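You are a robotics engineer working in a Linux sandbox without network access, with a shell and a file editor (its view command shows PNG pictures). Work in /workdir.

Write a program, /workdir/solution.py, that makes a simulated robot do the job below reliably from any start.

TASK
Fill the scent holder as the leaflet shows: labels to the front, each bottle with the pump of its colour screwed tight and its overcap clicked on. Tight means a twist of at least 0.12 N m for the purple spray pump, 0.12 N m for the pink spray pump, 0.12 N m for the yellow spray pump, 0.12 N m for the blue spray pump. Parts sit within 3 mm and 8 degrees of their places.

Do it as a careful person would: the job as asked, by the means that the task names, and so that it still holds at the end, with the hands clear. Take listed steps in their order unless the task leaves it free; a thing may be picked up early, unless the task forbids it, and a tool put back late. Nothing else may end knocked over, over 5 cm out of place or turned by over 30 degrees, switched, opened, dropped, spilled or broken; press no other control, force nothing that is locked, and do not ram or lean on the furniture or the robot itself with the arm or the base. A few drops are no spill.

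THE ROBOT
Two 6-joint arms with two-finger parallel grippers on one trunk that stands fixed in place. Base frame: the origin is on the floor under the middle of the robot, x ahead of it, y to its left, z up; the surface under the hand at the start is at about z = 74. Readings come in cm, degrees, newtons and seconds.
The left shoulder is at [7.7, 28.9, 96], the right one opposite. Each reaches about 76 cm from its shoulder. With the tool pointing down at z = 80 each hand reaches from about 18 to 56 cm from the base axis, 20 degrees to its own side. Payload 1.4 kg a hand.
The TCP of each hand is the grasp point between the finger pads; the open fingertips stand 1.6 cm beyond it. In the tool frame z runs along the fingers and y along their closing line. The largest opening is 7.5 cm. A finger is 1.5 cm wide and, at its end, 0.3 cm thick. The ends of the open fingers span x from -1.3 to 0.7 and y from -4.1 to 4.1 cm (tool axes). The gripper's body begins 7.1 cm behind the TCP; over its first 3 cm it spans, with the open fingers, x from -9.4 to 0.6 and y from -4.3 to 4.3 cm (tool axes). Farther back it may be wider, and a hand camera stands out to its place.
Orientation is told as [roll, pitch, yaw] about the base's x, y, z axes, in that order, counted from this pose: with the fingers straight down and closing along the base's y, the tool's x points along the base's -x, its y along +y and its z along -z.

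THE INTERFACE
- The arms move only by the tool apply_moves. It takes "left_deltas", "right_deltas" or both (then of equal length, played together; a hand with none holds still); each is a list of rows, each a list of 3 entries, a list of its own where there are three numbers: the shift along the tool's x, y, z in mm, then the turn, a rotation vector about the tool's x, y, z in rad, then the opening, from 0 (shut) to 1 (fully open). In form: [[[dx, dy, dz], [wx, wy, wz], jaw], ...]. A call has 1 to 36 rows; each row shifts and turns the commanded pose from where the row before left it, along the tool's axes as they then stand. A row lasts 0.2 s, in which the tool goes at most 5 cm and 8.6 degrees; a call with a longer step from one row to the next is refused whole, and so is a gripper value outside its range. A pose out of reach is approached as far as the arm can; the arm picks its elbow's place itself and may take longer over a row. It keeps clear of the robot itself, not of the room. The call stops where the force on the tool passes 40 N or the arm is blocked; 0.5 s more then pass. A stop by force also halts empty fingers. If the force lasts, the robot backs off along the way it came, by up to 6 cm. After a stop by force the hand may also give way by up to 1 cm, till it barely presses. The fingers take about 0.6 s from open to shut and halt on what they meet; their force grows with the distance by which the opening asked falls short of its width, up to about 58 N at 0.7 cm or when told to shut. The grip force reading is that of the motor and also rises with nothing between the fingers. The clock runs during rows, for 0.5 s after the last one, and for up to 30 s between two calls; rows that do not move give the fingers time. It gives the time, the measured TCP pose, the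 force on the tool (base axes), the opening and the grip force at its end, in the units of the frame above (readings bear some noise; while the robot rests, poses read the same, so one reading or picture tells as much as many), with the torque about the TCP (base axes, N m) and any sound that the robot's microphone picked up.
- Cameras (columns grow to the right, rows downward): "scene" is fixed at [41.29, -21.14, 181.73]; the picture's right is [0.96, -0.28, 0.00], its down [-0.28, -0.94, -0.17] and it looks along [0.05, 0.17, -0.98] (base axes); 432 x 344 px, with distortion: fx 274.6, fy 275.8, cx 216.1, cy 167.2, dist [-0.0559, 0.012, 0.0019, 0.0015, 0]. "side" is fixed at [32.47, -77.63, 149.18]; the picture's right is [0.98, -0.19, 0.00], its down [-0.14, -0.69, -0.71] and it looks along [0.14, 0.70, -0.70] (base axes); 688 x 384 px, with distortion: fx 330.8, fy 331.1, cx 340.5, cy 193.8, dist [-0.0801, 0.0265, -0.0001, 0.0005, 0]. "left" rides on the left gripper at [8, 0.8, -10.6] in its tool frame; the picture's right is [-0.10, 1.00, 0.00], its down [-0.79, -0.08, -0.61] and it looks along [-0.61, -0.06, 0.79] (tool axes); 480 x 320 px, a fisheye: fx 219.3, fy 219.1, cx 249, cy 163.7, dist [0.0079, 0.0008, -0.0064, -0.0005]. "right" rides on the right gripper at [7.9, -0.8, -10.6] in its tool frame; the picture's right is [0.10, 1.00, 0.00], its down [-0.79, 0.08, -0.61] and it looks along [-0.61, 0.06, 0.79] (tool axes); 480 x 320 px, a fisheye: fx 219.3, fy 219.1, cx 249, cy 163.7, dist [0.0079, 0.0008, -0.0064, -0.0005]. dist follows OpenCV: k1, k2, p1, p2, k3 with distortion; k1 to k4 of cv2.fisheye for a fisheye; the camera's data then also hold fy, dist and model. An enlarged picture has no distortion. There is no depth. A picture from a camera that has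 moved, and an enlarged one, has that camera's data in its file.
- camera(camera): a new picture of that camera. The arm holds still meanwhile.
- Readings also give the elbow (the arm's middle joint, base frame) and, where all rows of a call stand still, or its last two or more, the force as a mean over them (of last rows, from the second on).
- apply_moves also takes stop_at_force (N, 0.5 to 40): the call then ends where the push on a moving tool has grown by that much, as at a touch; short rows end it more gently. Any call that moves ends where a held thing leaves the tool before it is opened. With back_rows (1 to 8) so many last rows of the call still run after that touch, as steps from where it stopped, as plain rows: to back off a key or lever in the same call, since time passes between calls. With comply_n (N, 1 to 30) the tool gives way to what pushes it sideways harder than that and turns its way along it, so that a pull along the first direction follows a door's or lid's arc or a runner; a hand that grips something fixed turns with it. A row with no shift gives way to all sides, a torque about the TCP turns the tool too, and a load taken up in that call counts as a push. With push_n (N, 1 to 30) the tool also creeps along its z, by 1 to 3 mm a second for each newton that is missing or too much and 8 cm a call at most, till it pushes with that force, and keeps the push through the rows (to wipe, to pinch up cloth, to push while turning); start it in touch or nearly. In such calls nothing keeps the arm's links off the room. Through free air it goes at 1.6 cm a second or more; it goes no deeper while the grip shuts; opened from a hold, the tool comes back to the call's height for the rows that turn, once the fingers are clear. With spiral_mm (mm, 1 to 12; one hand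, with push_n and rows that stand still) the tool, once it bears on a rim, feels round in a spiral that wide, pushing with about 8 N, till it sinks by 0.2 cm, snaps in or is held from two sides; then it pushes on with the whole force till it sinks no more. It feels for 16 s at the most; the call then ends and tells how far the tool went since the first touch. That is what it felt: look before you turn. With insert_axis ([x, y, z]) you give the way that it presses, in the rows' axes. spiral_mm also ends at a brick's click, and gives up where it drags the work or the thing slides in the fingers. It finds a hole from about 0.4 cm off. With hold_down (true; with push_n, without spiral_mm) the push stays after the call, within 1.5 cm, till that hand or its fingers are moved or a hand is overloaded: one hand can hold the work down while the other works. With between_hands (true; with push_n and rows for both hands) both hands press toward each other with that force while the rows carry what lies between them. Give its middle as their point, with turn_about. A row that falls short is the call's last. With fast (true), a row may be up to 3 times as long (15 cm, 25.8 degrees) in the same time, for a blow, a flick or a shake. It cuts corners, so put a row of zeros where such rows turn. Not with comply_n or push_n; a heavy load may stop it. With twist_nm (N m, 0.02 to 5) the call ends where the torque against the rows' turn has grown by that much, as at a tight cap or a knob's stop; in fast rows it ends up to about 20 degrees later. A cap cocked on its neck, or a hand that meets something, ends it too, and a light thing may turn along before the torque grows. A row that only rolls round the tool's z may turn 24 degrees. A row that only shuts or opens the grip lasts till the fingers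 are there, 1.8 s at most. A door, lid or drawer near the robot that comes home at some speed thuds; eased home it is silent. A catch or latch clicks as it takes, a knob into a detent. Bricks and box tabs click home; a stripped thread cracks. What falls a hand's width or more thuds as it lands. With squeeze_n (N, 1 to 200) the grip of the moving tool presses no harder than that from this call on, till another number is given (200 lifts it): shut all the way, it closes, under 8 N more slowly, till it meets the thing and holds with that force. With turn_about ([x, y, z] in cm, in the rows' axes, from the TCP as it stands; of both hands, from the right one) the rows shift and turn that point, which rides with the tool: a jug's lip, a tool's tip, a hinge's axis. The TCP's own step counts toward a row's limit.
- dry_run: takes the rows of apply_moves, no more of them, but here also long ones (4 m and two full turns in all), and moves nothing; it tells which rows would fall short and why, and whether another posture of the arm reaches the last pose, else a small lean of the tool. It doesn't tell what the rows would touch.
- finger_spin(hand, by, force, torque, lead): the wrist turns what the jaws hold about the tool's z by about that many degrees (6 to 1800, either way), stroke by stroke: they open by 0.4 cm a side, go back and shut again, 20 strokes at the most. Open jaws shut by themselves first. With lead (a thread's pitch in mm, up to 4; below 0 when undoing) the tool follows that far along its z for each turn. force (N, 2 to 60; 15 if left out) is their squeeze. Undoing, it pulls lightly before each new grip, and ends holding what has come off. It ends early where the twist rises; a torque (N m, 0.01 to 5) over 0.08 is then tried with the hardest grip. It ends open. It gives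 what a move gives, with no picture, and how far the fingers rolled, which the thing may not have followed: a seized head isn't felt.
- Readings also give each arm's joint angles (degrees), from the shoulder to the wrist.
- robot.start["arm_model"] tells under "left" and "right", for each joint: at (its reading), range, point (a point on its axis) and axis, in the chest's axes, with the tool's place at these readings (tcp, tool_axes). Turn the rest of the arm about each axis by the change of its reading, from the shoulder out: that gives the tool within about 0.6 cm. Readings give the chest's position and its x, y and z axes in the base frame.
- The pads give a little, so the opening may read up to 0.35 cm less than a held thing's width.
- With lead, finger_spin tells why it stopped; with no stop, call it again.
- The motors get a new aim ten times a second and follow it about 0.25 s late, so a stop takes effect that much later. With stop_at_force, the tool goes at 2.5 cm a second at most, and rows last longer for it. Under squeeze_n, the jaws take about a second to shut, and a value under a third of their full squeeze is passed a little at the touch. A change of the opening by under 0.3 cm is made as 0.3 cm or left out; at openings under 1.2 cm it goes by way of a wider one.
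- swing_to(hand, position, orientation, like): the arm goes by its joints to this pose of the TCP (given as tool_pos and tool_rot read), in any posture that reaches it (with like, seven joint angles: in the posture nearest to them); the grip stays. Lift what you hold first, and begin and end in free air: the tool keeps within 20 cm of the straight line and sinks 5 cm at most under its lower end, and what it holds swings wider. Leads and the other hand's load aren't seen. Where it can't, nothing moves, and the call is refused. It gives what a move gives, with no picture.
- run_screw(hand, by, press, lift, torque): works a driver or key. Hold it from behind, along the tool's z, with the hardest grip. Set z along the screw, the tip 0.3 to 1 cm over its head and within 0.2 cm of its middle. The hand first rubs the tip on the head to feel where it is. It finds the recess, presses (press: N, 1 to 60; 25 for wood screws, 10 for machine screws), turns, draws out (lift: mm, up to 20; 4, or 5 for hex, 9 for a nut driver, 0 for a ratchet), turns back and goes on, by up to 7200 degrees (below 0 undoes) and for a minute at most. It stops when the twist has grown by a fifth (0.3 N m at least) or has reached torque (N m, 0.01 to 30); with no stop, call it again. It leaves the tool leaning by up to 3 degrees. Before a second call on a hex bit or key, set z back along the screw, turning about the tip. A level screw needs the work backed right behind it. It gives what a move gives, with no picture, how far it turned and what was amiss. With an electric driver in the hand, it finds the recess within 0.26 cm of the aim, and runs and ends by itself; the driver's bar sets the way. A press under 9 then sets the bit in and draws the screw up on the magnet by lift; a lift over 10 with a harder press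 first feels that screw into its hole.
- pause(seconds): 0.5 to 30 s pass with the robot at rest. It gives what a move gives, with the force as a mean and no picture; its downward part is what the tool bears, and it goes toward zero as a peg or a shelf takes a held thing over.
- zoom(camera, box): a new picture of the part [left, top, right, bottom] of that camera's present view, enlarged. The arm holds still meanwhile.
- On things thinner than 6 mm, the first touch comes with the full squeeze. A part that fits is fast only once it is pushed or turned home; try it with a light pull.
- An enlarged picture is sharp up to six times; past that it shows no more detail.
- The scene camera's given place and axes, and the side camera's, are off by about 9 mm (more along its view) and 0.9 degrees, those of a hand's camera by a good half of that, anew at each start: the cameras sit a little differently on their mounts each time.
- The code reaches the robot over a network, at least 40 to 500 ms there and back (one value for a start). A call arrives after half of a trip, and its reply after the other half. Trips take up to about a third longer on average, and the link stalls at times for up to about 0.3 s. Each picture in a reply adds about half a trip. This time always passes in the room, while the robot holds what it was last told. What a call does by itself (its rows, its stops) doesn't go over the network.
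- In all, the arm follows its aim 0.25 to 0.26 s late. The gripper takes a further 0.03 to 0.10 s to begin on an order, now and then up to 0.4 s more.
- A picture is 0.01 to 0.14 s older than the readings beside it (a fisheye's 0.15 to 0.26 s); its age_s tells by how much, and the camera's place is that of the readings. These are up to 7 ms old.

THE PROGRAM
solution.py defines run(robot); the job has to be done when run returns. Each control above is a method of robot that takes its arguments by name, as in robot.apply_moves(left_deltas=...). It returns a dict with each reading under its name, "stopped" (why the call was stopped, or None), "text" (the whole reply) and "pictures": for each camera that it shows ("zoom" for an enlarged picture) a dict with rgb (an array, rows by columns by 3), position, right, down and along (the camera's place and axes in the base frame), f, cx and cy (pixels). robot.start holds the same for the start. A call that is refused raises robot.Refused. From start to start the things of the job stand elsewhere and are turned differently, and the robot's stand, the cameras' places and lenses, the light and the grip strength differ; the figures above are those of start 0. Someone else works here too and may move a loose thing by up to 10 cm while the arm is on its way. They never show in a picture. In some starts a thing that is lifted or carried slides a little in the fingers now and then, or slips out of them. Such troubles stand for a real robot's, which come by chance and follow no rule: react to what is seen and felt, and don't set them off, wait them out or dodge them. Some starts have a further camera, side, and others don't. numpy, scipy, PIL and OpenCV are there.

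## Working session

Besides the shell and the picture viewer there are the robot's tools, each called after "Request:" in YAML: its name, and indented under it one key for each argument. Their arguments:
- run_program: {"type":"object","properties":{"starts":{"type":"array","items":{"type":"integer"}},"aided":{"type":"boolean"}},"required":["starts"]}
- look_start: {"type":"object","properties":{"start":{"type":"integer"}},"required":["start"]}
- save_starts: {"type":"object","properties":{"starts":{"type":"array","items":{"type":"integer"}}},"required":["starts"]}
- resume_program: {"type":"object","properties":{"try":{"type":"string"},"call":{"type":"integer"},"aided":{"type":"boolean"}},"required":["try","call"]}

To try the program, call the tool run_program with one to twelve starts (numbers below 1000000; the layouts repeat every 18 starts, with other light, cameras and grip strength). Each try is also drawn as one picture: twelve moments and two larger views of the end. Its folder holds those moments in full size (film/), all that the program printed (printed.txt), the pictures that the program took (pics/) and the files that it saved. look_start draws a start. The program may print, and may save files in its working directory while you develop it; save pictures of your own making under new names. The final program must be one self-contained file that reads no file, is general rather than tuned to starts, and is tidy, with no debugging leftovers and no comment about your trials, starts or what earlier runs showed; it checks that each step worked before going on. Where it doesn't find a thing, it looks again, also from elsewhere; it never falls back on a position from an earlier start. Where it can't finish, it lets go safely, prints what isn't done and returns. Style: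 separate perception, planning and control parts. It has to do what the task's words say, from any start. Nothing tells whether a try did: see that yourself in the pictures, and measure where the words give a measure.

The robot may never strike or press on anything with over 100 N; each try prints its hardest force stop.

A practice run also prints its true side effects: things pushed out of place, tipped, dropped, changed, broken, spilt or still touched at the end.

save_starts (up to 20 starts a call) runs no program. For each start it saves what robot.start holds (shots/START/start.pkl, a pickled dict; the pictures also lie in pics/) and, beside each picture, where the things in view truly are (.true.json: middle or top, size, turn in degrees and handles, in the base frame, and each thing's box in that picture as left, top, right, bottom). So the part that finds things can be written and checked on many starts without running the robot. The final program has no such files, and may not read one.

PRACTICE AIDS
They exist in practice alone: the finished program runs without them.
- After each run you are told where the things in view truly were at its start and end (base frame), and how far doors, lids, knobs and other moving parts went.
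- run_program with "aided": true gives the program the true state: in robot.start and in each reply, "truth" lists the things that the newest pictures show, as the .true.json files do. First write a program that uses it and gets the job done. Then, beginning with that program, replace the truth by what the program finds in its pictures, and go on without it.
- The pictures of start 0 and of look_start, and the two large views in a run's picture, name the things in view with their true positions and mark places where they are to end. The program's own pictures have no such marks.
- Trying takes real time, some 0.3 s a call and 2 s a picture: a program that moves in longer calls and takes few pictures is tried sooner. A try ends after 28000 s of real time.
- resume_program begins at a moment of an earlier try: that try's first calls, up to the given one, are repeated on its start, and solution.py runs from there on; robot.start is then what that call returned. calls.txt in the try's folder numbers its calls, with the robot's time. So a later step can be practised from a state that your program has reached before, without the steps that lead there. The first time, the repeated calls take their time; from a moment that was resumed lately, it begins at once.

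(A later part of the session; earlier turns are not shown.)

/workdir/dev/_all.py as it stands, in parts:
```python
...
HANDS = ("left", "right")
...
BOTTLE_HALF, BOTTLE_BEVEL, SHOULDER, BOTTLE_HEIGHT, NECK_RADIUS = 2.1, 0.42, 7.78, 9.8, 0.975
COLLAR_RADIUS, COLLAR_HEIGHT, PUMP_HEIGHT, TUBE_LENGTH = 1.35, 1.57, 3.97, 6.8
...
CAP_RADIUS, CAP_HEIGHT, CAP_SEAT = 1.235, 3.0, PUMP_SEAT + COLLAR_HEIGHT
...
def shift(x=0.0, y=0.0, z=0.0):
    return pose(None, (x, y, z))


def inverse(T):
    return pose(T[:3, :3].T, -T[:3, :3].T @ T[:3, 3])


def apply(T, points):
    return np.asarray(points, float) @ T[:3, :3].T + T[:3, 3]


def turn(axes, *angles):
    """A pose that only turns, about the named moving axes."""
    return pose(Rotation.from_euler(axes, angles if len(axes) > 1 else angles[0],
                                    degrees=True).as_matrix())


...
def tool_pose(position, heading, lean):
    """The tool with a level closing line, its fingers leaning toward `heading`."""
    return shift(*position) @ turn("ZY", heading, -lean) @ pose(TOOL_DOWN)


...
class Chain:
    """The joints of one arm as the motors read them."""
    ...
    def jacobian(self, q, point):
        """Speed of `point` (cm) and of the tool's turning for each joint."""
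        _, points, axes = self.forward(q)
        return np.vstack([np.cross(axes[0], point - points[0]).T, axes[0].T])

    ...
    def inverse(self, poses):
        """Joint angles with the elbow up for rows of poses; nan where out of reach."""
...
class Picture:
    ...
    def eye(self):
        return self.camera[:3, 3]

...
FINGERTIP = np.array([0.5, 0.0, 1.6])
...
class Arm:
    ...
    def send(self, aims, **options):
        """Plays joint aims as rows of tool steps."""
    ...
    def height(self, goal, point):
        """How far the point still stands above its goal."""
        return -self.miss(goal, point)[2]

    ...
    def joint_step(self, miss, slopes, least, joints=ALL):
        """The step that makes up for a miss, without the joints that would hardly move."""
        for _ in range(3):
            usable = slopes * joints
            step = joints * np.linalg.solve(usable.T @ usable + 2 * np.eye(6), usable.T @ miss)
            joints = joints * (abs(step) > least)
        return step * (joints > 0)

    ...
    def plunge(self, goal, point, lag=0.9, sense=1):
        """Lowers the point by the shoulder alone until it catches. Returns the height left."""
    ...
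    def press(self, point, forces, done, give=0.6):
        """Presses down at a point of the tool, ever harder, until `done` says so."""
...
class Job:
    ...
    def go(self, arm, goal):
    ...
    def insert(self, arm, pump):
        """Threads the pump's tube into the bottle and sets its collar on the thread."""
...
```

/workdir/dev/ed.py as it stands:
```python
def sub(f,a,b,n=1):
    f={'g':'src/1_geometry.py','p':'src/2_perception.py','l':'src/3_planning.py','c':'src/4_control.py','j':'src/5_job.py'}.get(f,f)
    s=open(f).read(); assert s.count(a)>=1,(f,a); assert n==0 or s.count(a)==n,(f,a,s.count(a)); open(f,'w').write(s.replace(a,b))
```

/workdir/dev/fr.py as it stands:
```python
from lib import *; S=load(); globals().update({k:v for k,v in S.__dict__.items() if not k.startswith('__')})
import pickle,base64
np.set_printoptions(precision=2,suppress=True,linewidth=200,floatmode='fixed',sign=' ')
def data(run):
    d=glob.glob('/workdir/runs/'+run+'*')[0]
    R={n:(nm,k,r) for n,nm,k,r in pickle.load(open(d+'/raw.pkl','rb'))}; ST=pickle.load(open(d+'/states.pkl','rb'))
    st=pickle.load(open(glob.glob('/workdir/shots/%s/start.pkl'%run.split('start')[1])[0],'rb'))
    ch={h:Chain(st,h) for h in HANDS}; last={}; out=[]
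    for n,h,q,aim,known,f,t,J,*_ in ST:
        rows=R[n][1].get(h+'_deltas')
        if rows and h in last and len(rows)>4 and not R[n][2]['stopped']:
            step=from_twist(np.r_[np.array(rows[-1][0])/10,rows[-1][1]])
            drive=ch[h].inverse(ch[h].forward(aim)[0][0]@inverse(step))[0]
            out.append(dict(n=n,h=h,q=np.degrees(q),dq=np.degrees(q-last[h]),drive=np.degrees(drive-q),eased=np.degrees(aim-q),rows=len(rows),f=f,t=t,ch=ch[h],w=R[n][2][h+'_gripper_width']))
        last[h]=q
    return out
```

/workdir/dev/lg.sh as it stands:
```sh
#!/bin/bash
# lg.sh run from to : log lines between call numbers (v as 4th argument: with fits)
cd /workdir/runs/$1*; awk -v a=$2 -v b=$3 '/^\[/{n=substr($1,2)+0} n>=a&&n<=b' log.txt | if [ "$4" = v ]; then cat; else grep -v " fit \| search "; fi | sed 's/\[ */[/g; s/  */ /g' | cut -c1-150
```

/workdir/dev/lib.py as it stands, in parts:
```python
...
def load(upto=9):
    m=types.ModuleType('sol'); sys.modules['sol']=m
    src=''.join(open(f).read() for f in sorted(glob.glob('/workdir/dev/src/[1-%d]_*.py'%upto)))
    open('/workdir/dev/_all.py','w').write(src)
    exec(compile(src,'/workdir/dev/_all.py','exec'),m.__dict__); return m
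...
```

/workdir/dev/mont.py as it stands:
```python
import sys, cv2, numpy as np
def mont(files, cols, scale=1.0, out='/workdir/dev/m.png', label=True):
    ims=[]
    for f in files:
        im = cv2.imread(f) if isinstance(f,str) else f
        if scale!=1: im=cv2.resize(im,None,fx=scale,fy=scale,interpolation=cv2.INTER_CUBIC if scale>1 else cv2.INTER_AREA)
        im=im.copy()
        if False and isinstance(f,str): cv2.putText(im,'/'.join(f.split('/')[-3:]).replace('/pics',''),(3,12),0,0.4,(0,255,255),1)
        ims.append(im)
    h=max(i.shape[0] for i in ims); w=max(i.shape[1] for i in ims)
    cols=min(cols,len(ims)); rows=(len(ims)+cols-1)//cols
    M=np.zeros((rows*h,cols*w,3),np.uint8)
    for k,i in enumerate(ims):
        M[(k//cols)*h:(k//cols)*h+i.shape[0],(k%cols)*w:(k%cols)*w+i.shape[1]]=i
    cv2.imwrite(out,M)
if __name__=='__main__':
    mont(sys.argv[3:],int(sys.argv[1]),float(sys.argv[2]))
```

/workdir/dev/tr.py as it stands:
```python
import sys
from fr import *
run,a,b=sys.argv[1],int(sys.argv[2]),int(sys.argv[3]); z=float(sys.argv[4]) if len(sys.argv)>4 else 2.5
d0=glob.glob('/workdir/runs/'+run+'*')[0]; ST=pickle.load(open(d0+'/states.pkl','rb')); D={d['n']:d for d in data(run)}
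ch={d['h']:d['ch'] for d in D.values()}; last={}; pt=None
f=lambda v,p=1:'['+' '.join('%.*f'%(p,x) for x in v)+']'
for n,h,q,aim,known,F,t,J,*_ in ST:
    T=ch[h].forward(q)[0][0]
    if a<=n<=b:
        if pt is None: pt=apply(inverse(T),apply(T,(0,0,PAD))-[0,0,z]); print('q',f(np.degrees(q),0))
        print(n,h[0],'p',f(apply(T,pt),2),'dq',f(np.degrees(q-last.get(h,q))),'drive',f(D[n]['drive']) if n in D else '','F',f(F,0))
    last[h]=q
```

View /workdir/dev/m.png

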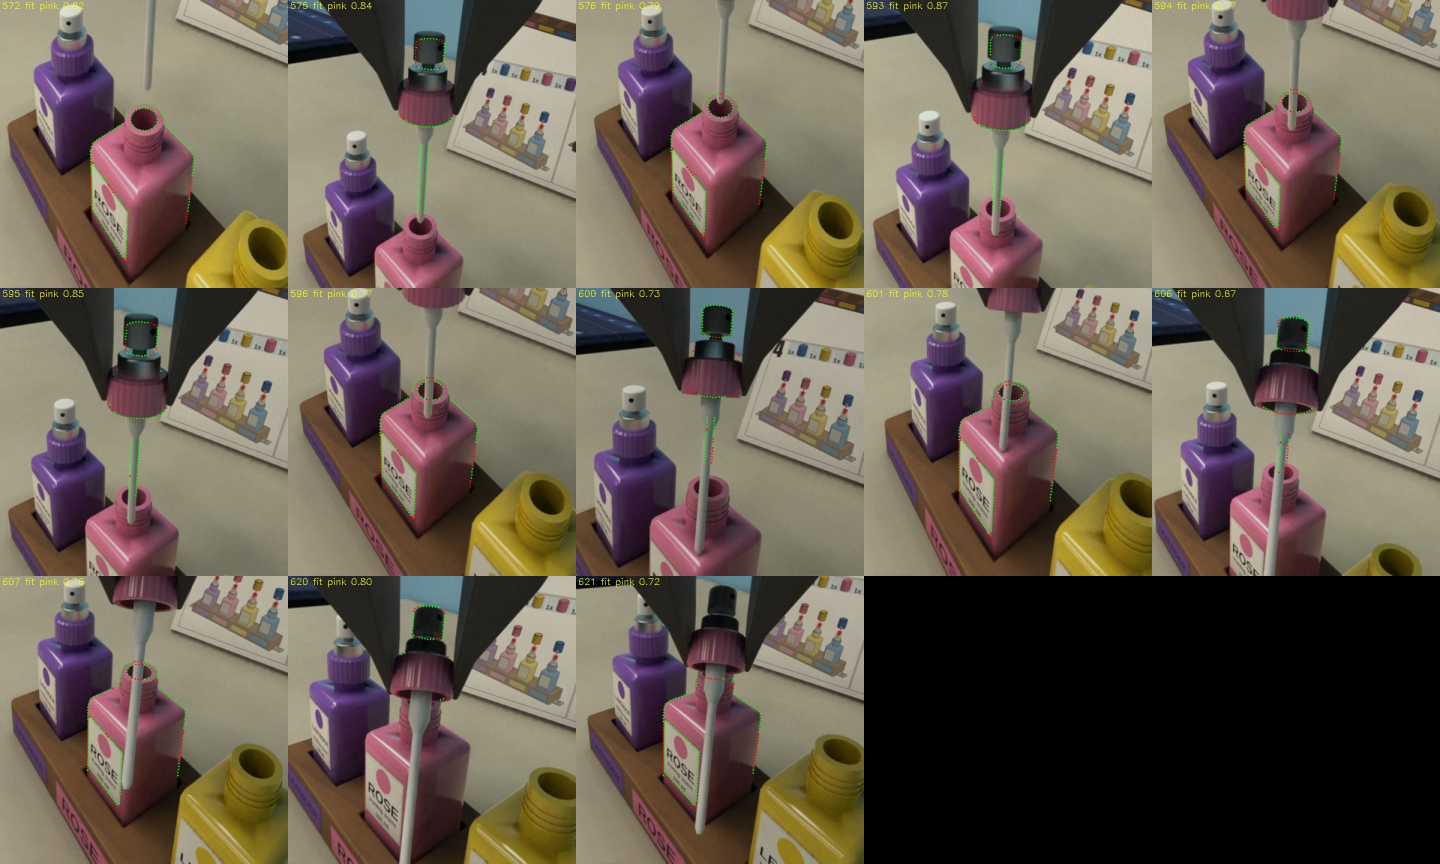

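```bash
cd /workdir/dev && cat > st1.py <<'E'
from fr import *
for s in (0,1,2,4,5):
    D=data('037_start%d'%s)
    for h in HANDS:
        E=[d for d in D if d['h']==h]
        if len(E)<20: continue
        dq=np.array([d['dq'] for d in E]); dr=np.array([d['drive'] for d in E]); rows=np.array([d['rows'] for d in E])
        o='%d %s '%(s,h[0])
        for j in range(6):
            o+=' |'
            for sg in (1,-1):
                m=(dq[:,j]*sg>1.0)&(dq[:,j]*sg<12)&(rows<14)&(dr[:,j]!=0)
                o+=' %.1f/%.1f/%.1f'%tuple(np.percentile(dr[m,j],(10,50,90))) if m.sum()>4 else ' -'
        print(o)
E
python3 st1.py; ./lg.sh 037_start3 72 102 v | cut -c1-130;  ./lg.sh 037_start5 285 299 v | cut -c1-130; cd ../runs; python3 ../dev/mont.py 5 0.6 $(ls 037_start3/o*.jpg | tail -10) $(ls 037_start5/o*.jpg | tail -5)
```

```text
0 l  | - - | 0.8/1.3/1.8 -2.6/-2.1/-1.6 | 0.0/0.9/1.2 -1.5/-0.8/-0.4 | -0.6/0.6/1.1 -1.7/-1.2/-0.4 | - -0.9/-0.7/-0.5 | - -
0 r  | - - | 1.4/1.8/2.5 -1.9/-1.2/-0.4 | -1.2/-0.0/0.6 -2.8/-1.8/-0.8 | 0.5/0.9/1.8 -0.9/-0.4/0.4 | 0.2/0.6/1.0 -1.1/-1.0/-0.9 | 0.6/0.9/1.3 -0.7/-0.5/-0.3
1 l  | 0.3/0.4/0.4 - | 0.1/1.3/1.7 -2.7/-1.7/-1.2 | 0.7/1.2/2.0 -1.7/-1.0/-0.4 | -0.3/0.3/1.0 -1.4/-0.9/-0.4 | - -0.8/-0.6/-0.5 | - -0.8/-0.7/-0.6
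1 r  | 0.2/0.3/0.4 - | 0.3/0.6/1.1 -2.8/-2.2/-1.9 | 0.5/1.5/2.0 -1.1/-0.4/0.8 | 0.0/0.5/1.0 -1.6/-1.1/-0.5 | 0.7/1.1/1.6 - | 0.3/0.5/0.6 -1.4/-1.0/-0.9
2 l  | - - | 0.3/0.7/1.2 -2.4/-1.9/-0.0 | -1.2/0.5/1.0 -1.6/-1.2/-0.2 | -0.2/0.8/1.3 -1.4/-0.8/0.5 | - - | - -
2 r  | - - | -0.8/1.2/2.0 -2.1/-1.7/-0.7 | 0.0/0.8/1.9 -2.0/-1.2/0.5 | 0.1/0.6/1.0 -1.2/-0.8/0.5 | - - | - -
4 l  | - - | 0.5/0.8/1.3 -2.5/-2.0/-1.5 | -0.8/0.8/1.2 -1.9/-1.1/0.6 | 0.1/0.7/1.4 -1.4/-0.7/0.6 | - -0.7/-0.5/-0.3 | - -
4 r  | - - | -1.0/1.1/1.4 -2.1/-1.7/-1.4 | 0.1/0.7/1.1 -1.7/-1.5/-1.2 | 0.7/1.3/1.6 -1.3/-0.9/1.0 | 0.8/1.1/1.7 -1.0/-0.8/0.6 | 0.8/0.9/1.0 -1.1/-1.0/-0.8
5 l  | - - | -0.2/0.9/1.1 -2.2/-1.8/-0.5 | -0.7/0.3/1.3 -1.5/-1.0/-0.6 | 0.4/0.5/0.9 -1.5/-1.0/-0.6 | - - | - -
[72 132s] settle [-0.4 -0.06 -0.81] -> [0.05 -0.01 -0.01] 0.05 in 3
[73 132s] search purple 0.82 xyz [57.33 33.01 73.69] yaw -31.9 lean 0.6
[73 132s] settle [0.02 -0.13 0.05] -> [0.02 -0.13 0.05] 0.14 in 0
[75 134s] fit purple 0.83 xyz [57.38 33.15 73.69] yaw -31.4 lean 0.6
[80 144s] fit purple 0.84 xyz [57.31 33.1 80.72] yaw -31.3 lean 0.2
[80 144s] seat left purple bottle
[80 144s] go left xyz [47.8 5.4 87.3] head -90 lean 20
[83 153s] fit purple 0.83 xyz [48.23 5.04 78.62] yaw -89.5 lean 0.9
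[84 153s] fit wood 0.98 xyz [47.75 -5.93 73.74] yaw 0.1 lean 0.2
[85 156s] settle [-0.43 -0.11 -1.38] -> [0.05 -0.01 0.04] 0.06 in 1
[86 156s] fit purple 0.82 xyz [47.72 4.91 77.23] yaw -89.9 lean 0.4
[87 156s] fit wood 0.99 xyz [47.76 -5.96 73.83] yaw 0.1 lean 0.3
[88 159s] settle [0.05 -0.03 -0.39] -> [-0.01 -0.09 -0.05] 0.09 in 1
[89 159s] fit purple 0.84 xyz [47.8 4.99 76.89] yaw -89.9 lean 0.5
[90 159s] fit wood 0.99 xyz [47.82 -5.87 73.87] yaw 0.2 lean 0.2
[95 167s] line_up [0.05 0. -0.53] -> [-0.21 0.09 -0.51] 0.03 in 5
[99 173s] plunge 0.79 [-0.09 0.06 -0.79] [-8.2 4.2 3.3] in 4
[100 174s] hoist -0.14 [-0.17 0.15 -0.14] [1.3 0.2 -3.2] in 1
[101 175s] settle [-0.18 -0.01 0.11] -> [-0.18 -0.01 0.11] 0.19 in 0
[102 175s] fit purple 0.24 xyz [48.03 5.1 76.85] yaw -89.9 lean 1.0
[102 175s] EXC [('install', 1909), ('bring', 1901), ('seat', 1756), ('feed', 1727), ('<lambda>', 1756), ('sight_pocket', 1739), ('
[102 175s] END real 143 s
[289 458s] fit yellow 0.81 xyz [36.89 36.39 80.98] yaw -54.7 lean 0.4
[289 458s] seat left yellow bottle
[289 458s] go left xyz [47.7 -4.1 87.3] head -90 lean 24
[293 470s] fit yellow 0.54 xyz [47.37 -3.99 77.17] yaw -90.1 lean 1.5
[294 470s] fit wood 1.00 xyz [47.79 -1.42 73.91] yaw 0.1 lean 0.1
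[297 477s] settle [0.56 -1.07 0.24] -> [0.04 -0.03 -0.23] 0.10 in 3
[298 477s] fit yellow 0.66 xyz [47.88 -5.03 77.67] yaw -89.9 lean 0.2
[299 477s] fit wood 0.00 xyz [47.7 -0.72 74. ] yaw 0.1 lean 0.0
[299 477s] EXC [('install', 1909), ('bring', 1901), ('seat', 1756), ('feed', 1721), ('<lambda>', 1756), ('sight_pocket', 1746)] Se
[299 477s] END real 443 s
```

View /workdir/dev/m.png

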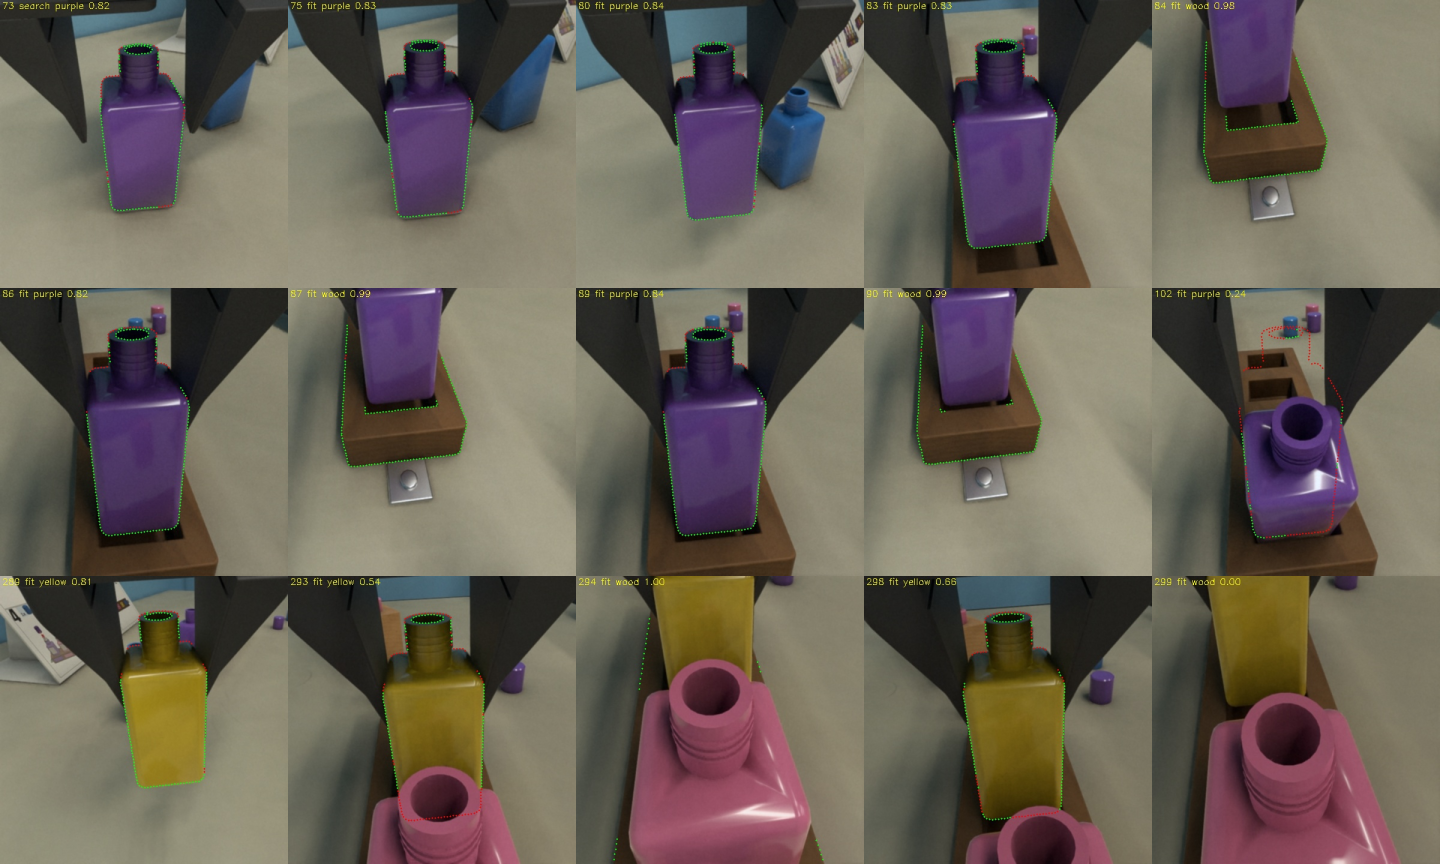

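```bash
cd /workdir/dev && python3 tr.py 037_start3 84 102 5.6| cut -c1-200; grep -n "width\|grasp_force" ../runs/037_start3/calls.txt | tail -3; python3 - <<'E'
import pickle
R=pickle.load(open('/workdir/runs/037_start3/raw.pkl','rb'))
for n,nm,k,r in R[-30:]:
    if nm=='apply_moves': print(n,r['left_gripper_width'],r['left_grasp_force'],r['left_wrist_force'],r['left_ft_torque'],r.get('heard'))
E
for s in 2 4; do echo == $s; ./lg.sh 037_start$s 55 500 v| awk '/seat /{p=1} /release/{p=0} p' | grep -E "seat|go |plunge|line_up|FED|fit" | cut -c1-110 | head -75; done
```

```text
q [30 49 67 53 73 -59]
85 l p [47.99 3.79 77.51] dq [0.4 1.1 1.2 -1.3 0.0 -0.0] drive [0.4 0.7 0.8 -0.8 -0.4 -0.5] F [4 -2 0]
88 l p [48.05 3.84 77.18] dq [-0.0 -0.0 0.8 -1.0 0.1 -0.0] drive [-0.0 -1.1 -0.6 1.0 -0.3 -0.3] F [1 0 -3]
91 l p [48.39 3.67 77.25] dq [-0.0 -0.0 -0.0 -0.7 0.0 0.0] drive  F [1 -2 -1]
92 l p [48.34 3.76 77.17] dq [-0.1 0.0 0.1 0.0 -0.0 0.0] drive  F [3 -1 -1]
93 l p [48.02 3.91 77.15] dq [-0.0 -0.0 -0.0 0.7 -0.1 -0.0] drive [-0.0 -0.9 0.0 -0.2 -0.1 -0.3] F [-1 -0 -1]
94 l p [48.21 3.83 77.16] dq [-0.0 0.0 0.0 -0.4 -0.0 0.0] drive  F [-1 1 -2]
95 l p [48.31 3.75 77.18] dq [-0.0 0.0 -0.0 -0.2 -0.1 -0.0] drive [-0.0 -0.9 0.0 0.0 -0.1 -0.3] F [0 -0 -1]
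96 l p [48.26 3.72 77.05] dq [0.1 0.1 0.1 -0.1 0.0 -0.0] drive  F [-3 1 1]
97 l p [48.17 3.70 76.92] dq [0.0 0.1 0.0 0.0 -0.1 0.0] drive  F [0 -1 3]
98 l p [48.17 3.74 76.88] dq [-0.0 0.0 0.0 -0.0 0.0 -0.0] drive  F [-5 2 4]
99 l p [48.19 3.79 76.84] dq [-0.1 0.1 -0.0 0.0 -0.0 0.0] drive  F [-8 4 3]
100 l p [48.27 3.69 77.16] dq [0.1 -0.3 -0.2 0.2 0.1 0.1] drive  F [1 0 -3]
101 l p [48.27 3.73 77.06] dq [-0.1 0.1 0.1 -0.1 -0.1 -0.1] drive  F [-2 2 -2]
74 4.07 24.3 [-2.3, -0.7, 0.0] [-0.01, -0.03, 0.04] None
76 4.07 24.7 [0.7, 0.2, -2.6] [-0.02, -0.03, 0.01] None
77 4.07 24.2 [2.0, -0.4, -3.1] [-0.01, 0.0, 0.01] None
78 4.07 25.1 [9.2, 1.0, -1.1] [-0.02, 0.08, 0.03] None
79 4.07 24.6 [-3.3, -0.5, -3.4] [0.0, -0.05, 0.01] None
81 4.07 24.8 [5.6, -3.4, -1.5] [0.04, 0.02, 0.0] None
82 4.07 25.1 [2.5, -0.9, -0.2] [0.06, 0.06, 0.02] None
85 4.07 25.0 [3.8, -1.6, 0.4] [0.02, 0.08, -0.01] None
88 4.07 25.0 [0.6, 0.4, -2.8] [0.02, -0.04, 0.0] None
91 4.07 24.7 [1.1, -1.5, -1.1] [-0.05, 0.0, -0.02] None
92 4.07 25.4 [3.0, -1.2, -1.1] [-0.02, -0.01, 0.01] None
93 4.07 24.8 [-0.6, -0.3, -1.3] [-0.02, -0.02, -0.01] None
94 4.07 25.0 [-0.7, 0.9, -2.1] [0.02, -0.05, 0.02] None
95 4.07 24.8 [0.0, -0.1, -1.4] [0.01, -0.03, 0.01] None
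96 4.07 24.8 [-3.0, 1.0, 0.7] [-0.02, 0.04, 0.0] None
97 4.03 23.5 [0.5, -0.6, 2.6] [0.01, 0.04, 0.02] None
98 4.03 23.5 [-5.1, 2.4, 3.8] [0.02, -0.07, 0.02] None
99 4.03 23.7 [-8.2, 4.2, 3.3] [0.01, -0.06, 0.0] None
100 4.03 23.4 [1.3, 0.2, -3.2] [0.0, -0.03, -0.01] None
101 4.03 23.8 [-2.0, 1.5, -1.8] [0.01, -0.05, -0.01] None
== 2
[84 180s] seat left purple bottle
[84 180s] go left xyz [49.1 9.3 87.7] head -91 lean 25
[87 189s] fit purple 0.83 xyz [49.18 8.83 77.85] yaw -90.9 lean 0.2
[88 189s] fit wood 0.99 xyz [48.9 -2.08 73.85] yaw -1.0 lean 0.1
[92 198s] fit purple 0.84 xyz [49.12 8.6 77.67] yaw -91.0 lean 0.1
[93 198s] fit wood 0.99 xyz [49.04 -1.95 73.88] yaw -0.8 lean 0.0
[96 204s] fit purple 0.83 xyz [49.21 8.78 76.85] yaw -90.8 lean 0.2
[97 204s] fit wood 1.00 xyz [49.02 -1.97 73.85] yaw -0.8 lean 0.1
[104 219s] line_up [-0.02 -0.12 -0.43] -> [-0.17 0.1 -0.45] 0.02 in 7
[107 224s] plunge 0.91 [-0.11 0.18 -0.91] [-1.3 1. 2.8] in 3
[108 224s] fit purple 0.84 xyz [49.31 8.53 76.71] yaw -90.9 lean 0.3
[109 224s] fit wood 1.00 xyz [48.91 -2.05 73.77] yaw -1.0 lean 0.2
[117 241s] line_up [-0.19 -0.02 -0.36] -> [-0.11 -0.02 -0.36] 0.08 in 8
[120 246s] plunge 0.83 [-0.02 0.03 -0.83] [-4.4 3.9 2.5] in 3
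[125 254s] fit purple 0.82 xyz [49. 8.57 76.9 ] yaw -91.0 lean 0.2
[126 254s] fit wood 0.99 xyz [49.01 -2.05 73.87] yaw -0.9 lean 0.1
[134 272s] line_up [0.2 0.13 -0.46] -> [-0.3 0.17 -0.83] 0.04 in 8
[139 280s] plunge 0.73 [-0.11 -0.21 -0.73] [-9.1 4. 2.7] in 5
[146 290s] fit purple 0.84 xyz [49.26 8.51 76.95] yaw -90.8 lean 0.0
[147 290s] fit wood 0.99 xyz [49.04 -1.96 73.85] yaw -0.8 lean 0.1
[153 303s] line_up [-0.05 0.16 -0.5 ] -> [-0.2 0.1 -0.54] 0.01 in 6
[157 310s] plunge 0.73 [-0.04 -0.07 -0.73] [-4.8 1.9 4. ] in 4
[163 318s] fit purple 0.85 xyz [49.39 8.45 76.99] yaw -90.9 lean 0.2
[164 318s] fit wood 0.99 xyz [48.99 -2. 73.82] yaw -0.9 lean 0.1
[166 324s] line_up [-0.24 -0.09 -0.61] -> [-0.28 0.11 -0.64] 0.04 in 2
[169 329s] plunge 1.13 [-0.16 0.35 -1.13] [-4.4 2.5 2.5] in 3
[171 332s] fit purple 0.83 xyz [49.34 8.56 76.97] yaw -90.7 lean 0.3
[172 332s] fit wood 0.99 xyz [49. -2.03 73.84] yaw -0.9 lean 0.1
[174 337s] line_up [-0.02 0.01 -0.57] -> [-0.21 0.08 -0.57] 0.02 in 2
[178 344s] plunge 0.76 [-0.01 -0.05 -0.76] [-8.7 3.5 3. ] in 4
[184 353s] fit purple 0.81 xyz [49.04 8.55 76.81] yaw -90.8 lean 0.3
[185 353s] fit wood 1.00 xyz [49.04 -2.01 73.85] yaw -0.8 lean 0.1
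[188 361s] line_up [0.1 0.06 -0.41] -> [-0.21 0.05 -0.49] 0.03 in 3
[192 367s] plunge 0.73 [0.03 -0.12 -0.73] [-4.3 0.5 2.9] in 4
[199 378s] fit purple 0.83 xyz [49.29 8.84 76.94] yaw -90.8 lean 0.2
[200 378s] fit wood 1.00 xyz [48.99 -2.04 73.85] yaw -0.9 lean 0.1
[208 396s] line_up [-0.11 -0.03 -0.53] -> [-0.28 0.13 -0.64] 0.04 in 8
[213 404s] plunge -0.19 [0.24 -0.27 0.19] [-4.6 2.2 -0.8] in 5
[214 404s] fit purple 0.65 xyz [48.96 8.91 75.63] yaw -90.9 lean 1.2
[215 404s] fit wood 1.00 xyz [48.96 -1.99 73.85] yaw -0.8 lean 0.1
[215 404s] FED purple bottle 0.60 tries 8 [-0.23 -0.21 -0.8 ]
[243 463s] seat left pink bottle
[243 463s] go left xyz [48.9 1.8 87.5] head -1 lean 20
[247 476s] fit pink 0.89 xyz [48.9 1.88 77.93] yaw -90.9 lean 0.9
[248 476s] fit wood 0.85 xyz [48.67 -1.72 74.06] yaw -1.0 lean 0.2
[250 479s] fit pink 0.91 xyz [48.8 2. 77.62] yaw -90.9 lean 0.8
[251 479s] fit wood 0.87 xyz [48.7 -1.71 74.05] yaw -1.0 lean 0.2
[255 487s] fit pink 0.91 xyz [48.61 1.93 77.08] yaw -91.0 lean 0.4
[256 487s] fit wood 0.89 xyz [48.8 -1.71 74.01] yaw -0.8 lean 0.3
[260 496s] line_up [0.28 0.01 -0.5 ] -> [-0.12 0.11 -0.49] 0.04 in 4
[264 503s] plunge 0.02 [0.11 -0.14 -0.02] [-6.8 4.7 -1.6] in 4
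[265 503s] fit pink 0.79 xyz [48.79 2.02 75.97] yaw -90.8 lean 0.5
[266 503s] fit wood 0.90 xyz [48.81 -1.61 73.95] yaw -0.7 lean 0.5
[266 503s] FED pink bottle 0.60 tries 1 [-0.11 0.04 -0.51]
[337 666s] seat right yellow bottle
[337 666s] go right xyz [48.9 -5.7 87.4] head 89 lean 20
[340 673s] fit yellow 0.83 xyz [49.05 -5.42 78.2 ] yaw -90.8 lean 0.3
[341 673s] fit wood 0.93 xyz [49.01 -1.87 73.79] yaw -0.7 lean 0.3
[348 689s] fit yellow 0.81 xyz [48.6 -5.58 76.88] yaw -90.8 lean 0.8
[349 689s] fit wood 0.90 xyz [49. -1.69 73.91] yaw -0.7 lean 0.1
[351 693s] fit yellow 0.82 xyz [49.08 -5.37 77.07] yaw -90.9 lean 0.2
[352 693s] fit wood 0.94 xyz [49.01 -1.75 73.86] yaw -0.7 lean 0.2
[353 697s] line_up [-0.14 0.06 -0.7 ] -> [-0.22 -0.12 -0.74] 0.04 in 1
[356 702s] plunge 1.24 [-0.16 -0.12 -1.24] [-2.2 -0.8 0.1] in 3
[357 702s] fit yellow 0.82 xyz [49.12 -5.19 77.01] yaw -90.7 lean 0.3
[358 702s] fit wood 0.93 xyz [48.95 -1.72 73.77] yaw -0.6 lean 0.2
[363 714s] line_up [-0.22 0.03 -0.72] -> [-0.32 -0.2 -0.9 ] 0.03 in 5
[366 718s] plunge 1.39 [-0.27 -0.35 -1.39] [-6.2 -3.2 -1. ] in 3
[370 726s] fit yellow 0.81 xyz [48.9 -5.43 76.77] yaw -90.6 lean 0.2
[371 726s] fit wood 0.88 xyz [48.99 -1.75 73.89] yaw -0.7 lean 0.2
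[378 741s] line_up [0.02 -0.02 -0.35] -> [-0.11 -0.07 -0.35] 0.01 in 7
[382 748s] plunge 0.63 [0.01 0.1 -0.63] [-3.2 -1.9 3. ] in 4
[387 754s] fit yellow 0.77 xyz [49.07 -5.4 76.61] yaw -90.6 lean 0.5
[388 754s] fit wood 0.94 xyz [48.98 -1.76 73.9 ] yaw -0.6 lean 0.1
[390 760s] line_up [-0.15 0.08 -0.25] -> [-0.1 -0.05 -0.21] 0.03 in 2
== 4
[84 148s] seat left purple bottle
[84 148s] go left xyz [47.7 10.4 87.3] head 1 lean 25
[87 155s] fit purple 0.86 xyz [48.05 10.48 78.09] yaw -89.3 lean 0.4
[88 155s] fit wood 0.96 xyz [48.04 -0.2 73.79] yaw 0.9 lean 0.5
[92 161s] fit purple 0.88 xyz [47.89 10.64 77.39] yaw -89.1 lean 0.5
[93 161s] fit wood 0.97 xyz [48.06 -0.26 73.88] yaw 0.8 lean 0.5
[95 164s] fit purple 0.89 xyz [47.91 10.49 76.85] yaw -89.3 lean 0.7
[96 164s] fit wood 0.98 xyz [48.04 -0.29 73.91] yaw 0.8 lean 0.5
[100 170s] line_up [0.04 0.02 -0.35] -> [-0.13 0.1 -0.43] 0.03 in 4
[104 175s] plunge -0.19 [0.2 -0.08 0.19] [-5.2 3.7 -0.8] in 4
[105 175s] fit purple 0.76 xyz [47.75 10.56 75.68] yaw -89.3 lean 1.6
[106 175s] fit wood 0.98 xyz [47.97 -0.34 73.77] yaw 0.7 lean 0.6
[106 175s] FED purple bottle 0.60 tries 1 [-0.15 0.12 -0.65]
[134 220s] seat left pink bottle
[134 220s] go left xyz [47.9 3.2 87.5] head 1 lean 15
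[137 229s] fit pink 0.90 xyz [48.13 3.22 78.41] yaw -89.3 lean 0.2
[138 229s] fit wood 0.83 xyz [48.01 -0.42 73.94] yaw 0.5 lean 0.2
[142 236s] fit pink 0.91 xyz [47.98 3.19 77.41] yaw -89.5 lean 0.4
[143 236s] fit wood 0.84 xyz [48.09 -0.3 73.95] yaw 0.7 lean 0.3
[145 239s] fit pink 0.91 xyz [48.12 3.28 76.83] yaw -89.3 lean 0.3
[146 239s] fit wood 0.85 xyz [48.08 -0.29 73.95] yaw 0.7 lean 0.3
[147 241s] line_up [-0.05 0.01 -0.34] -> [-0.08 0.06 -0.34] 0.03 in 1
[149 244s] plunge -0.17 [0.2 -0.1 0.17] [-7.2 5.8 -1.9] in 2
[150 244s] fit pink 0.81 xyz [47.89 3.4 75.72] yaw -89.4 lean 1.2
[151 244s] fit wood 0.84 xyz [48.01 -0.32 73.87] yaw 0.6 lean 0.4
[151 244s] FED pink bottle 0.60 tries 1 [-0.13 0.12 -0.69]
[180 293s] seat left yellow bottle
[180 293s] go left xyz [47.8 -4. 87.3] head 1 lean 25
[183 303s] fit yellow 0.86 xyz [48.17 -3.86 78.11] yaw -89.2 lean 0.5
[184 303s] fit wood 0.94 xyz [48. -0.36 73.91] yaw 0.7 lean 0.6
[188 310s] fit yellow 0.85 xyz [47.96 -3.99 77.39] yaw -89.4 lean 0.7
[189 310s] fit wood 0.94 xyz [48.03 -0.3 73.95] yaw 0.8 lean 0.5
[191 312s] fit yellow 0.85 xyz [48.18 -4.03 77.28] yaw -89.2 lean 0.4
[192 312s] fit wood 0.95 xyz [48.1 -0.21 73.9 ] yaw 0.9 lean 0.6
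[193 314s] line_up [0.06 0.2 -0.85] -> [-0.21 0.23 -0.93] 0.03 in 1
[197 320s] plunge 0.04 [0.09 0.04 -0.04] [-3.1 2.5 1.1] in 4
[198 320s] fit yellow 0.75 xyz [48.15 -3.86 75.85] yaw -89.2 lean 1.2
[199 320s] fit wood 0.95 xyz [48.08 -0.23 73.86] yaw 0.9 lean 0.6
[199 320s] FED yellow bottle 0.60 tries 1 [-0.06 -0.02 -0.51]
[231 376s] seat left blue bottle
[231 376s] go left xyz [47.6 -11.2 87.4] head 1 lean 40
[235 386s] fit blue 0.93 xyz [48.37 -11.43 78.33] yaw -89.3 lean 1.0
[236 386s] fit wood 0.99 xyz [47.98 -0.28 73.83] yaw 0.9 lean 0.7
[243 398s] fit blue 0.95 xyz [48.34 -11.12 77.31] yaw -89.0 lean 0.5
[244 398s] fit wood 1.00 xyz [48.1 -0.18 73.91] yaw 1.1 lean 0.6
[247 403s] fit blue 0.93 xyz [48.32 -10.91 76.66] yaw -88.9 lean 0.9
[248 403s] fit wood 0.99 xyz [48.06 -0.27 73.96] yaw 1.0 lean 0.6
[256 416s] line_up [0.01 -0.18 -0.27] -> [-0.08 0.05 -0.4 ] 0.06 in 8
[260 422s] plunge 0.69 [-0.21 0.16 -0.69] [-4.5 6.8 1.3] in 4
[265 428s] fit blue 0.95 xyz [48.45 -11. 76.98] yaw -89.0 lean 0.8
[266 428s] fit wood 0.99 xyz [48.15 -0.16 73.95] yaw 1.1 lean 0.6
[268 432s] line_up [0.16 0.02 -0.59] -> [-0.14 0.18 -0.78] 0.03 in 2
[271 436s] plunge 1.24 [-0.23 0.24 -1.24] [-2.8 4.5 -0.3] in 3
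[273 438s] fit blue 0.95 xyz [48.38 -11.01 77.06] yaw -89.0 lean 0.7
[274 438s] fit wood 1.00 xyz [48.07 -0.21 73.96] yaw 1.0 lean 0.6
[282 451s] line_up [-0.16 0.01 -0.65] -> [-0.21 0.3 -0.98] 0.05 in 8
[286 457s] plunge 1.25 [-0.04 0.21 -1.25] [-1.8 0.1 1.4] in 4
[288 459s] fit blue 0.94 xyz [48.47 -11.06 76.88] yaw -88.8 lean 0.5
[289 459s] fit wood 1.00 xyz [48.17 -0.19 73.96] yaw 1.1 lean 0.6
[295 470s] line_up [0.03 0.05 -0.46] -> [-0.16 0.25 -0.9 ] 0.03 in 6
[300 477s] plunge 0.90 [-0.3 0.28 -0.9 ] [-3.1 4.9 -0.1] in 5
[303 481s] fit blue 0.95 xyz [48.83 -11.12 76.87] yaw -88.7 lean 0.3
[304 481s] fit wood 1.00 xyz [48.1 -0.14 73.99] yaw 1.1 lean 0.6
[312 496s] line_up [-0.19 0.16 -0.43] -> [-0.17 0.15 -0.85] 0.07 in 8
[315 500s] plunge 1.32 [-0.45 0.1 -1.32] [-0.2 -0.3 0.5] in 3
[318 503s] fit blue 0.94 xyz [48.39 -10.73 76.8 ] yaw -88.8 lean 1.0
[319 503s] fit wood 0.99 xyz [48.06 -0.28 74. ] yaw 1.0 lean 0.6
[326 517s] line_up [0.02 -0.27 -0.34] -> [-0.09 0.1 -0.43] 0.02 in 7
[330 522s] plunge 0.74 [0.02 -0.05 -0.74] [-2.3 3.1 0.4] in 4
[333 524s] fit blue 0.93 xyz [48.31 -11.03 76.8 ] yaw -88.9 lean 0.7
[334 524s] fit wood 1.00 xyz [48.1 -0.2 74. ] yaw 1.1 lean 0.6
[338 530s] line_up [0.11 -0.08 -0.34] -> [-0.15 0.22 -0.76] 0.02 in 4
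[342 536s] plunge 1.15 [-0.17 0.23 -1.15] [-5.2 6.9 -1.2] in 4
[347 544s] fit blue 0.95 xyz [48.16 -11.01 77.25] yaw -89.0 lean 0.5
[348 544s] fit wood 0.99 xyz [48.07 -0.18 73.93] yaw 1.0 lean 0.7
```

```bash
cd /workdir/dev && cp -r src src_bak3 && cat ed.py && cat > e1.py <<'E'
from ed import sub
# ---------------- control
sub('c','''    FRICTION = np.radians([0.45, 1.65, 1.1, 0.85, 0.85, 0.8])
''','''    FRICTION = np.radians([0.45, 1.65, 1.1, 0.85, 0.85, 0.8])
    MOST_BIAS = np.radians([0.6, 1.5, 1.5, 1.1, 0.9, 0.9])
''')
sub('c','''    ALL, SHOULDER, SIDEWAYS = np.array([[1] * 6, [0, 1, 0, 0, 0, 0], [0.25, 0, 0, 1, 1, 1]])
''','''    ALL, SHOULDER, WRIST = np.array([[1] * 6, [0, 1, 0, 0, 0, 0], [0, 0, 0, 1, 1, 0]])
    SIDEWAYS = np.array([0.25, 0, 0, 1, 1, 1])
''')
sub('c','''    def learn(self, before, old_sense, driven=True):
        """Joints that have just moved freely show where their friction lets go."""
        moved = (self.q - before) * self.sense > self.STILL
        excess = (self.drive - self.q - self.bias) * self.sense - self.band
        excess = np.where(driven & (moved | (excess > 0)), excess, 0)
        widen = np.clip(self.band + excess / 2 * (old_sense == -self.sense),
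                        0.5 * self.FRICTION, 1.7 * self.FRICTION) - self.band
        self.band += widen
        self.bias += (excess - widen) * self.sense
''','''    def rebias(self, change, before, driven):
        """Changes the aims at rest; a joint that crept unbidden was aimed off to that side."""
        crept = (self.q - before) * np.logical_not(driven)
        crept = (crept + 0.3 * self.FRICTION * np.sign(crept)) * (abs(crept) > 2.5 * self.STILL)
        self.bias = np.clip(self.bias + change - crept, -self.MOST_BIAS, self.MOST_BIAS)

    def learn(self, before, old_sense, driven=True):
        """Joints that have just moved freely show where their friction lets go."""
        moved = (self.q - before) * self.sense > self.STILL
        excess = (self.drive - self.q - self.bias) * self.sense - self.band
        excess = np.where(driven & (moved | (excess > 0)), excess, 0)
        excess = np.clip(excess, -0.6 * self.FRICTION, self.FRICTION)
        widen = np.clip(self.band + excess / 2 * (old_sense == -self.sense),
                        0.5 * self.FRICTION, 1.5 * self.FRICTION) - self.band
        self.band += widen
        self.rebias((excess - widen) * self.sense, before, driven)
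''')
sub('c','''        self.bias += 0.35 * lack * sense
        self.dead = np.clip(self.dead + 0.35 * lack * abs(sense), self.FRICTION, 2.4 * self.FRICTION)
''','''        lack = 0.35 * np.clip(lack, -self.FRICTION, self.FRICTION) * abs(sense)
        self.rebias(lack * sense, before, sense)
        self.dead = np.clip(self.dead + lack, self.FRICTION, 2.4 * self.FRICTION)
''')
sub('c','''    def plunge(self, goal, point, lag=0.9, sense=1):
        """Lowers the point by the shoulder alone until it catches. Returns the height left."""
        rest, slope = self.q + self.bias, -self.slopes(point)[2, 1]
        left = asked = start = sense * self.height(goal, point)
        while left > 0.05 and left - asked < lag:
            asked = min(asked, left) - 0.35
            self.send([rest + sense * self.SHOULDER * ((start - asked) / slope + self.band)] * 4)
            left = sense * self.height(goal, point)
        return left
''','''    def plunge(self, goal, point, lag=1.1, sense=1):
        """Lowers the point by the shoulder alone until it catches. Returns the height left.

        It has caught when it trails its aim by `lag` more than it did on setting off.
        """
        rest, slope = self.q + self.bias, -self.slopes(point)[2, 1]
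        left = asked = start = sense * self.height(goal, point)
        trailing = None
        while left > 0.05 and left - asked < lag + (1.0 if trailing is None else trailing):
            asked = min(asked, left) - 0.35
            self.send([rest + sense * self.SHOULDER * ((start - asked) / slope + self.band)] * 4)
            left = sense * self.height(goal, point)
            if trailing is None and start - left > 0.15:
                trailing = np.clip(left - asked, -0.2, 1.0)
        return left
''')
sub('c','''    def press(self, point, forces, done, give=0.6):
        """Presses down at a point of the tool, ever harder, until `done` says so."""
        rest, start = self.q + self.bias, self.tool
        per_newton = -self.slopes(point)[2] / 100 / self.STIFFNESS
        for force in forces:
            self.send([rest + force * per_newton] * 4)
            if done() or np.linalg.norm(self.miss(start, point)[:3]) > give:
                break
        self.send([self.q + self.bias + share * force * per_newton for share in (0.7, 0.4, 0.2, 0)])''',
'''    def press(self, point, forces, done, give=0.9):
        """Presses down at a point of the tool, ever harder, until `done` says so."""
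        rest, start = self.q + self.bias + self.SHOULDER * self.band, self.tool
        slopes = self.slopes(point)
        per_newton = -slopes[2] / 100 / self.STIFFNESS
        for force in forces:
            self.send([rest + force * per_newton] * 4)
            miss = self.miss(start, point)
            if done() or np.linalg.norm(miss[:2]) > give or miss[2] > 1.5 * give:
                break
            rest += 1.2 * self.joint_step(miss[:2], slopes[:2], 0, self.WRIST)
        self.send([self.q + self.bias + share * force * per_newton for share in (0.7, 0.4, 0.2, 0)])''')
# ---------------- geometry
sub('g','''def raised(shape, height):''','''def resting_poses(kind):
    """The ways in which a thing may rest on a level top, each with the angle of its symmetry."""
    def lying(radius, length):
        return shift(z=radius) @ turn("Y", 90) @ shift(z=-length / 2), 360

    return {"bottle": [(np.eye(4), 90), lying(BOTTLE_HALF, SHOULDER)],
            "pump": [lying(COLLAR_RADIUS, COLLAR_HEIGHT)],
            "cap": [(np.eye(4), 1), lying(CAP_RADIUS, CAP_HEIGHT),
                    (shift(z=CAP_HEIGHT) @ turn("Y", 180), 1)]}[kind]


def raised(shape, height):''')
E
python3 e1.py; python3 - <<'E'
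import sys; sys.path.insert(0,'/workdir/dev')
from fr import *
st=pickle.load(open('/workdir/shots/0/start.pkl','rb')); ch=Chain(st,'right')
for lean in range(0,41,5):
    T=tool_pose((48,-10,88),25,lean)@shift(*-FINGERTIP); q=ch.inverse(T)[0]
    print(lean,np.degrees(q),ch.jacobian(q,apply(T,FINGERTIP))[2])
print(np.degrees(ch.limits))
E
cat lib.py | head -40
```

```text
def sub(f,a,b,n=1):
    f={'g':'src/1_geometry.py','p':'src/2_perception.py','l':'src/3_planning.py','c':'src/4_control.py','j':'src/5_job.py'}.get(f,f)
    s=open(f).read(); assert s.count(a)>=1,(f,a); assert n==0 or s.count(a)==n,(f,a,s.count(a)); open(f,'w').write(s.replace(a,b))
0 [ nan  nan  nan  nan  nan  nan] [ 0.00   nan   nan   nan   nan   nan]
5 [ 25.44  57.38  37.89  79.74  90.04   0.42] [  0.00 -44.53 -22.30   2.65  -0.02   0.00]
10 [ 25.46  48.23  54.38  67.39  90.08   0.43] [  0.00 -44.53 -24.84   0.38  -0.01   0.00]
15 [ 25.47  41.44  66.34  57.23  90.12   0.43] [  0.00 -44.53 -27.06  -1.90   0.00   0.00]
20 [ 25.49  35.73  76.40  47.88  90.16   0.44] [  0.00 -44.53 -29.11  -4.16   0.01   0.00]
25 [ 25.51  30.76  85.34  38.91  90.21   0.44] [  0.00 -44.53 -31.03  -6.39   0.03   0.00]
30 [ 25.52  26.38  93.50  30.12  90.25   0.43] [  0.00 -44.53 -32.80  -8.57   0.04   0.00]
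35 [  25.54   22.56  101.09   21.37   90.30    0.43] [  0.00 -44.53 -34.41 -10.69   0.05   0.00]
40 [  25.56   19.28  108.18   12.55   90.35    0.41] [  0.00 -44.53 -35.82 -12.72   0.06   0.00]
[[-148.00  -88.00    2.00  -88.00    2.00 -118.00]
 [ 173.00  118.00  175.00   88.00  178.00  118.00]]
import glob,sys,types
def load(upto=9):
    m=types.ModuleType('sol'); sys.modules['sol']=m
    src=''.join(open(f).read() for f in sorted(glob.glob('/workdir/dev/src/[1-%d]_*.py'%upto)))
    open('/workdir/dev/_all.py','w').write(src)
    exec(compile(src,'/workdir/dev/_all.py','exec'),m.__dict__); return m
def overlay(S,pic,bodies,others=(),flip=False,scale=1):
    import cv2,numpy as np
    im=np.clip(pic.rgb[...,::-1]*255,0,255).astype(np.uint8).copy()
    for b in bodies:
        for e in S.visible_edges(pic,b,[o for o in others if o is not b]):
            off,q=S.find_edge(pic,e,3)
            for x,f,s in zip(e.pixels,off,q):
                ok=s>.3 and abs(f)<1.8
                cv2.circle(im,tuple(int(round(v)) for v in x),0 if ok else 1,(0,255,0) if ok else (0,0,255),-1)
    return im[::-1,::-1] if flip else im

def unpickle(S,data):
    import pickle,io,zlib
    class U(pickle.Unpickler):
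        def persistent_load(s,p): return None if p=='robot' else getattr(S,p)
    return U(io.BytesIO(zlib.decompress(data))).load()
def cases(S,run):
    import pickle,cv2
    d=glob.glob('/workdir/runs/'+run+'*')[0]; nz,C=pickle.load(open(d+'/cases.pkl','rb'))
    Z=sorted(glob.glob(d+'/pics/*_zoom.png'),key=lambda f:int(f.split('/')[-1].split('_')[0]))[-nz:]
    for c in C:
        c=unpickle(S,c); c['pic']=lambda c=c:S.Picture(cv2.imread(Z[c['src'][0]])[...,::-1]*c['src'][2],c['focal'],c['centre'],c['camera'],c['joints'])
        c['shape']=c['a'][0].shape if c['name']=='fit' else c['a'][0]; yield c
def job_of(S,run,tag):
    import base64
    return unpickle(S,base64.b64decode(open(sorted(glob.glob('/workdir/runs/%s*/ck_*%s*.b64'%(run,tag)))[0]).read()))
def picture_of(S,job,f,hand='right'):
    import json,cv2
    d=json.load(open(f[:-3]+'json')); m=job.calibration.models[hand]
    q=m.chain.inverse(S.camera_pose(d)@S.inverse(m.given_mount))[0]
    return S.Picture(cv2.imread(f)[...,::-1]*job.cameras.gains[hand],d['f'],(d['cx'],d['cy']),job.calibration.camera(hand,q),q)
```

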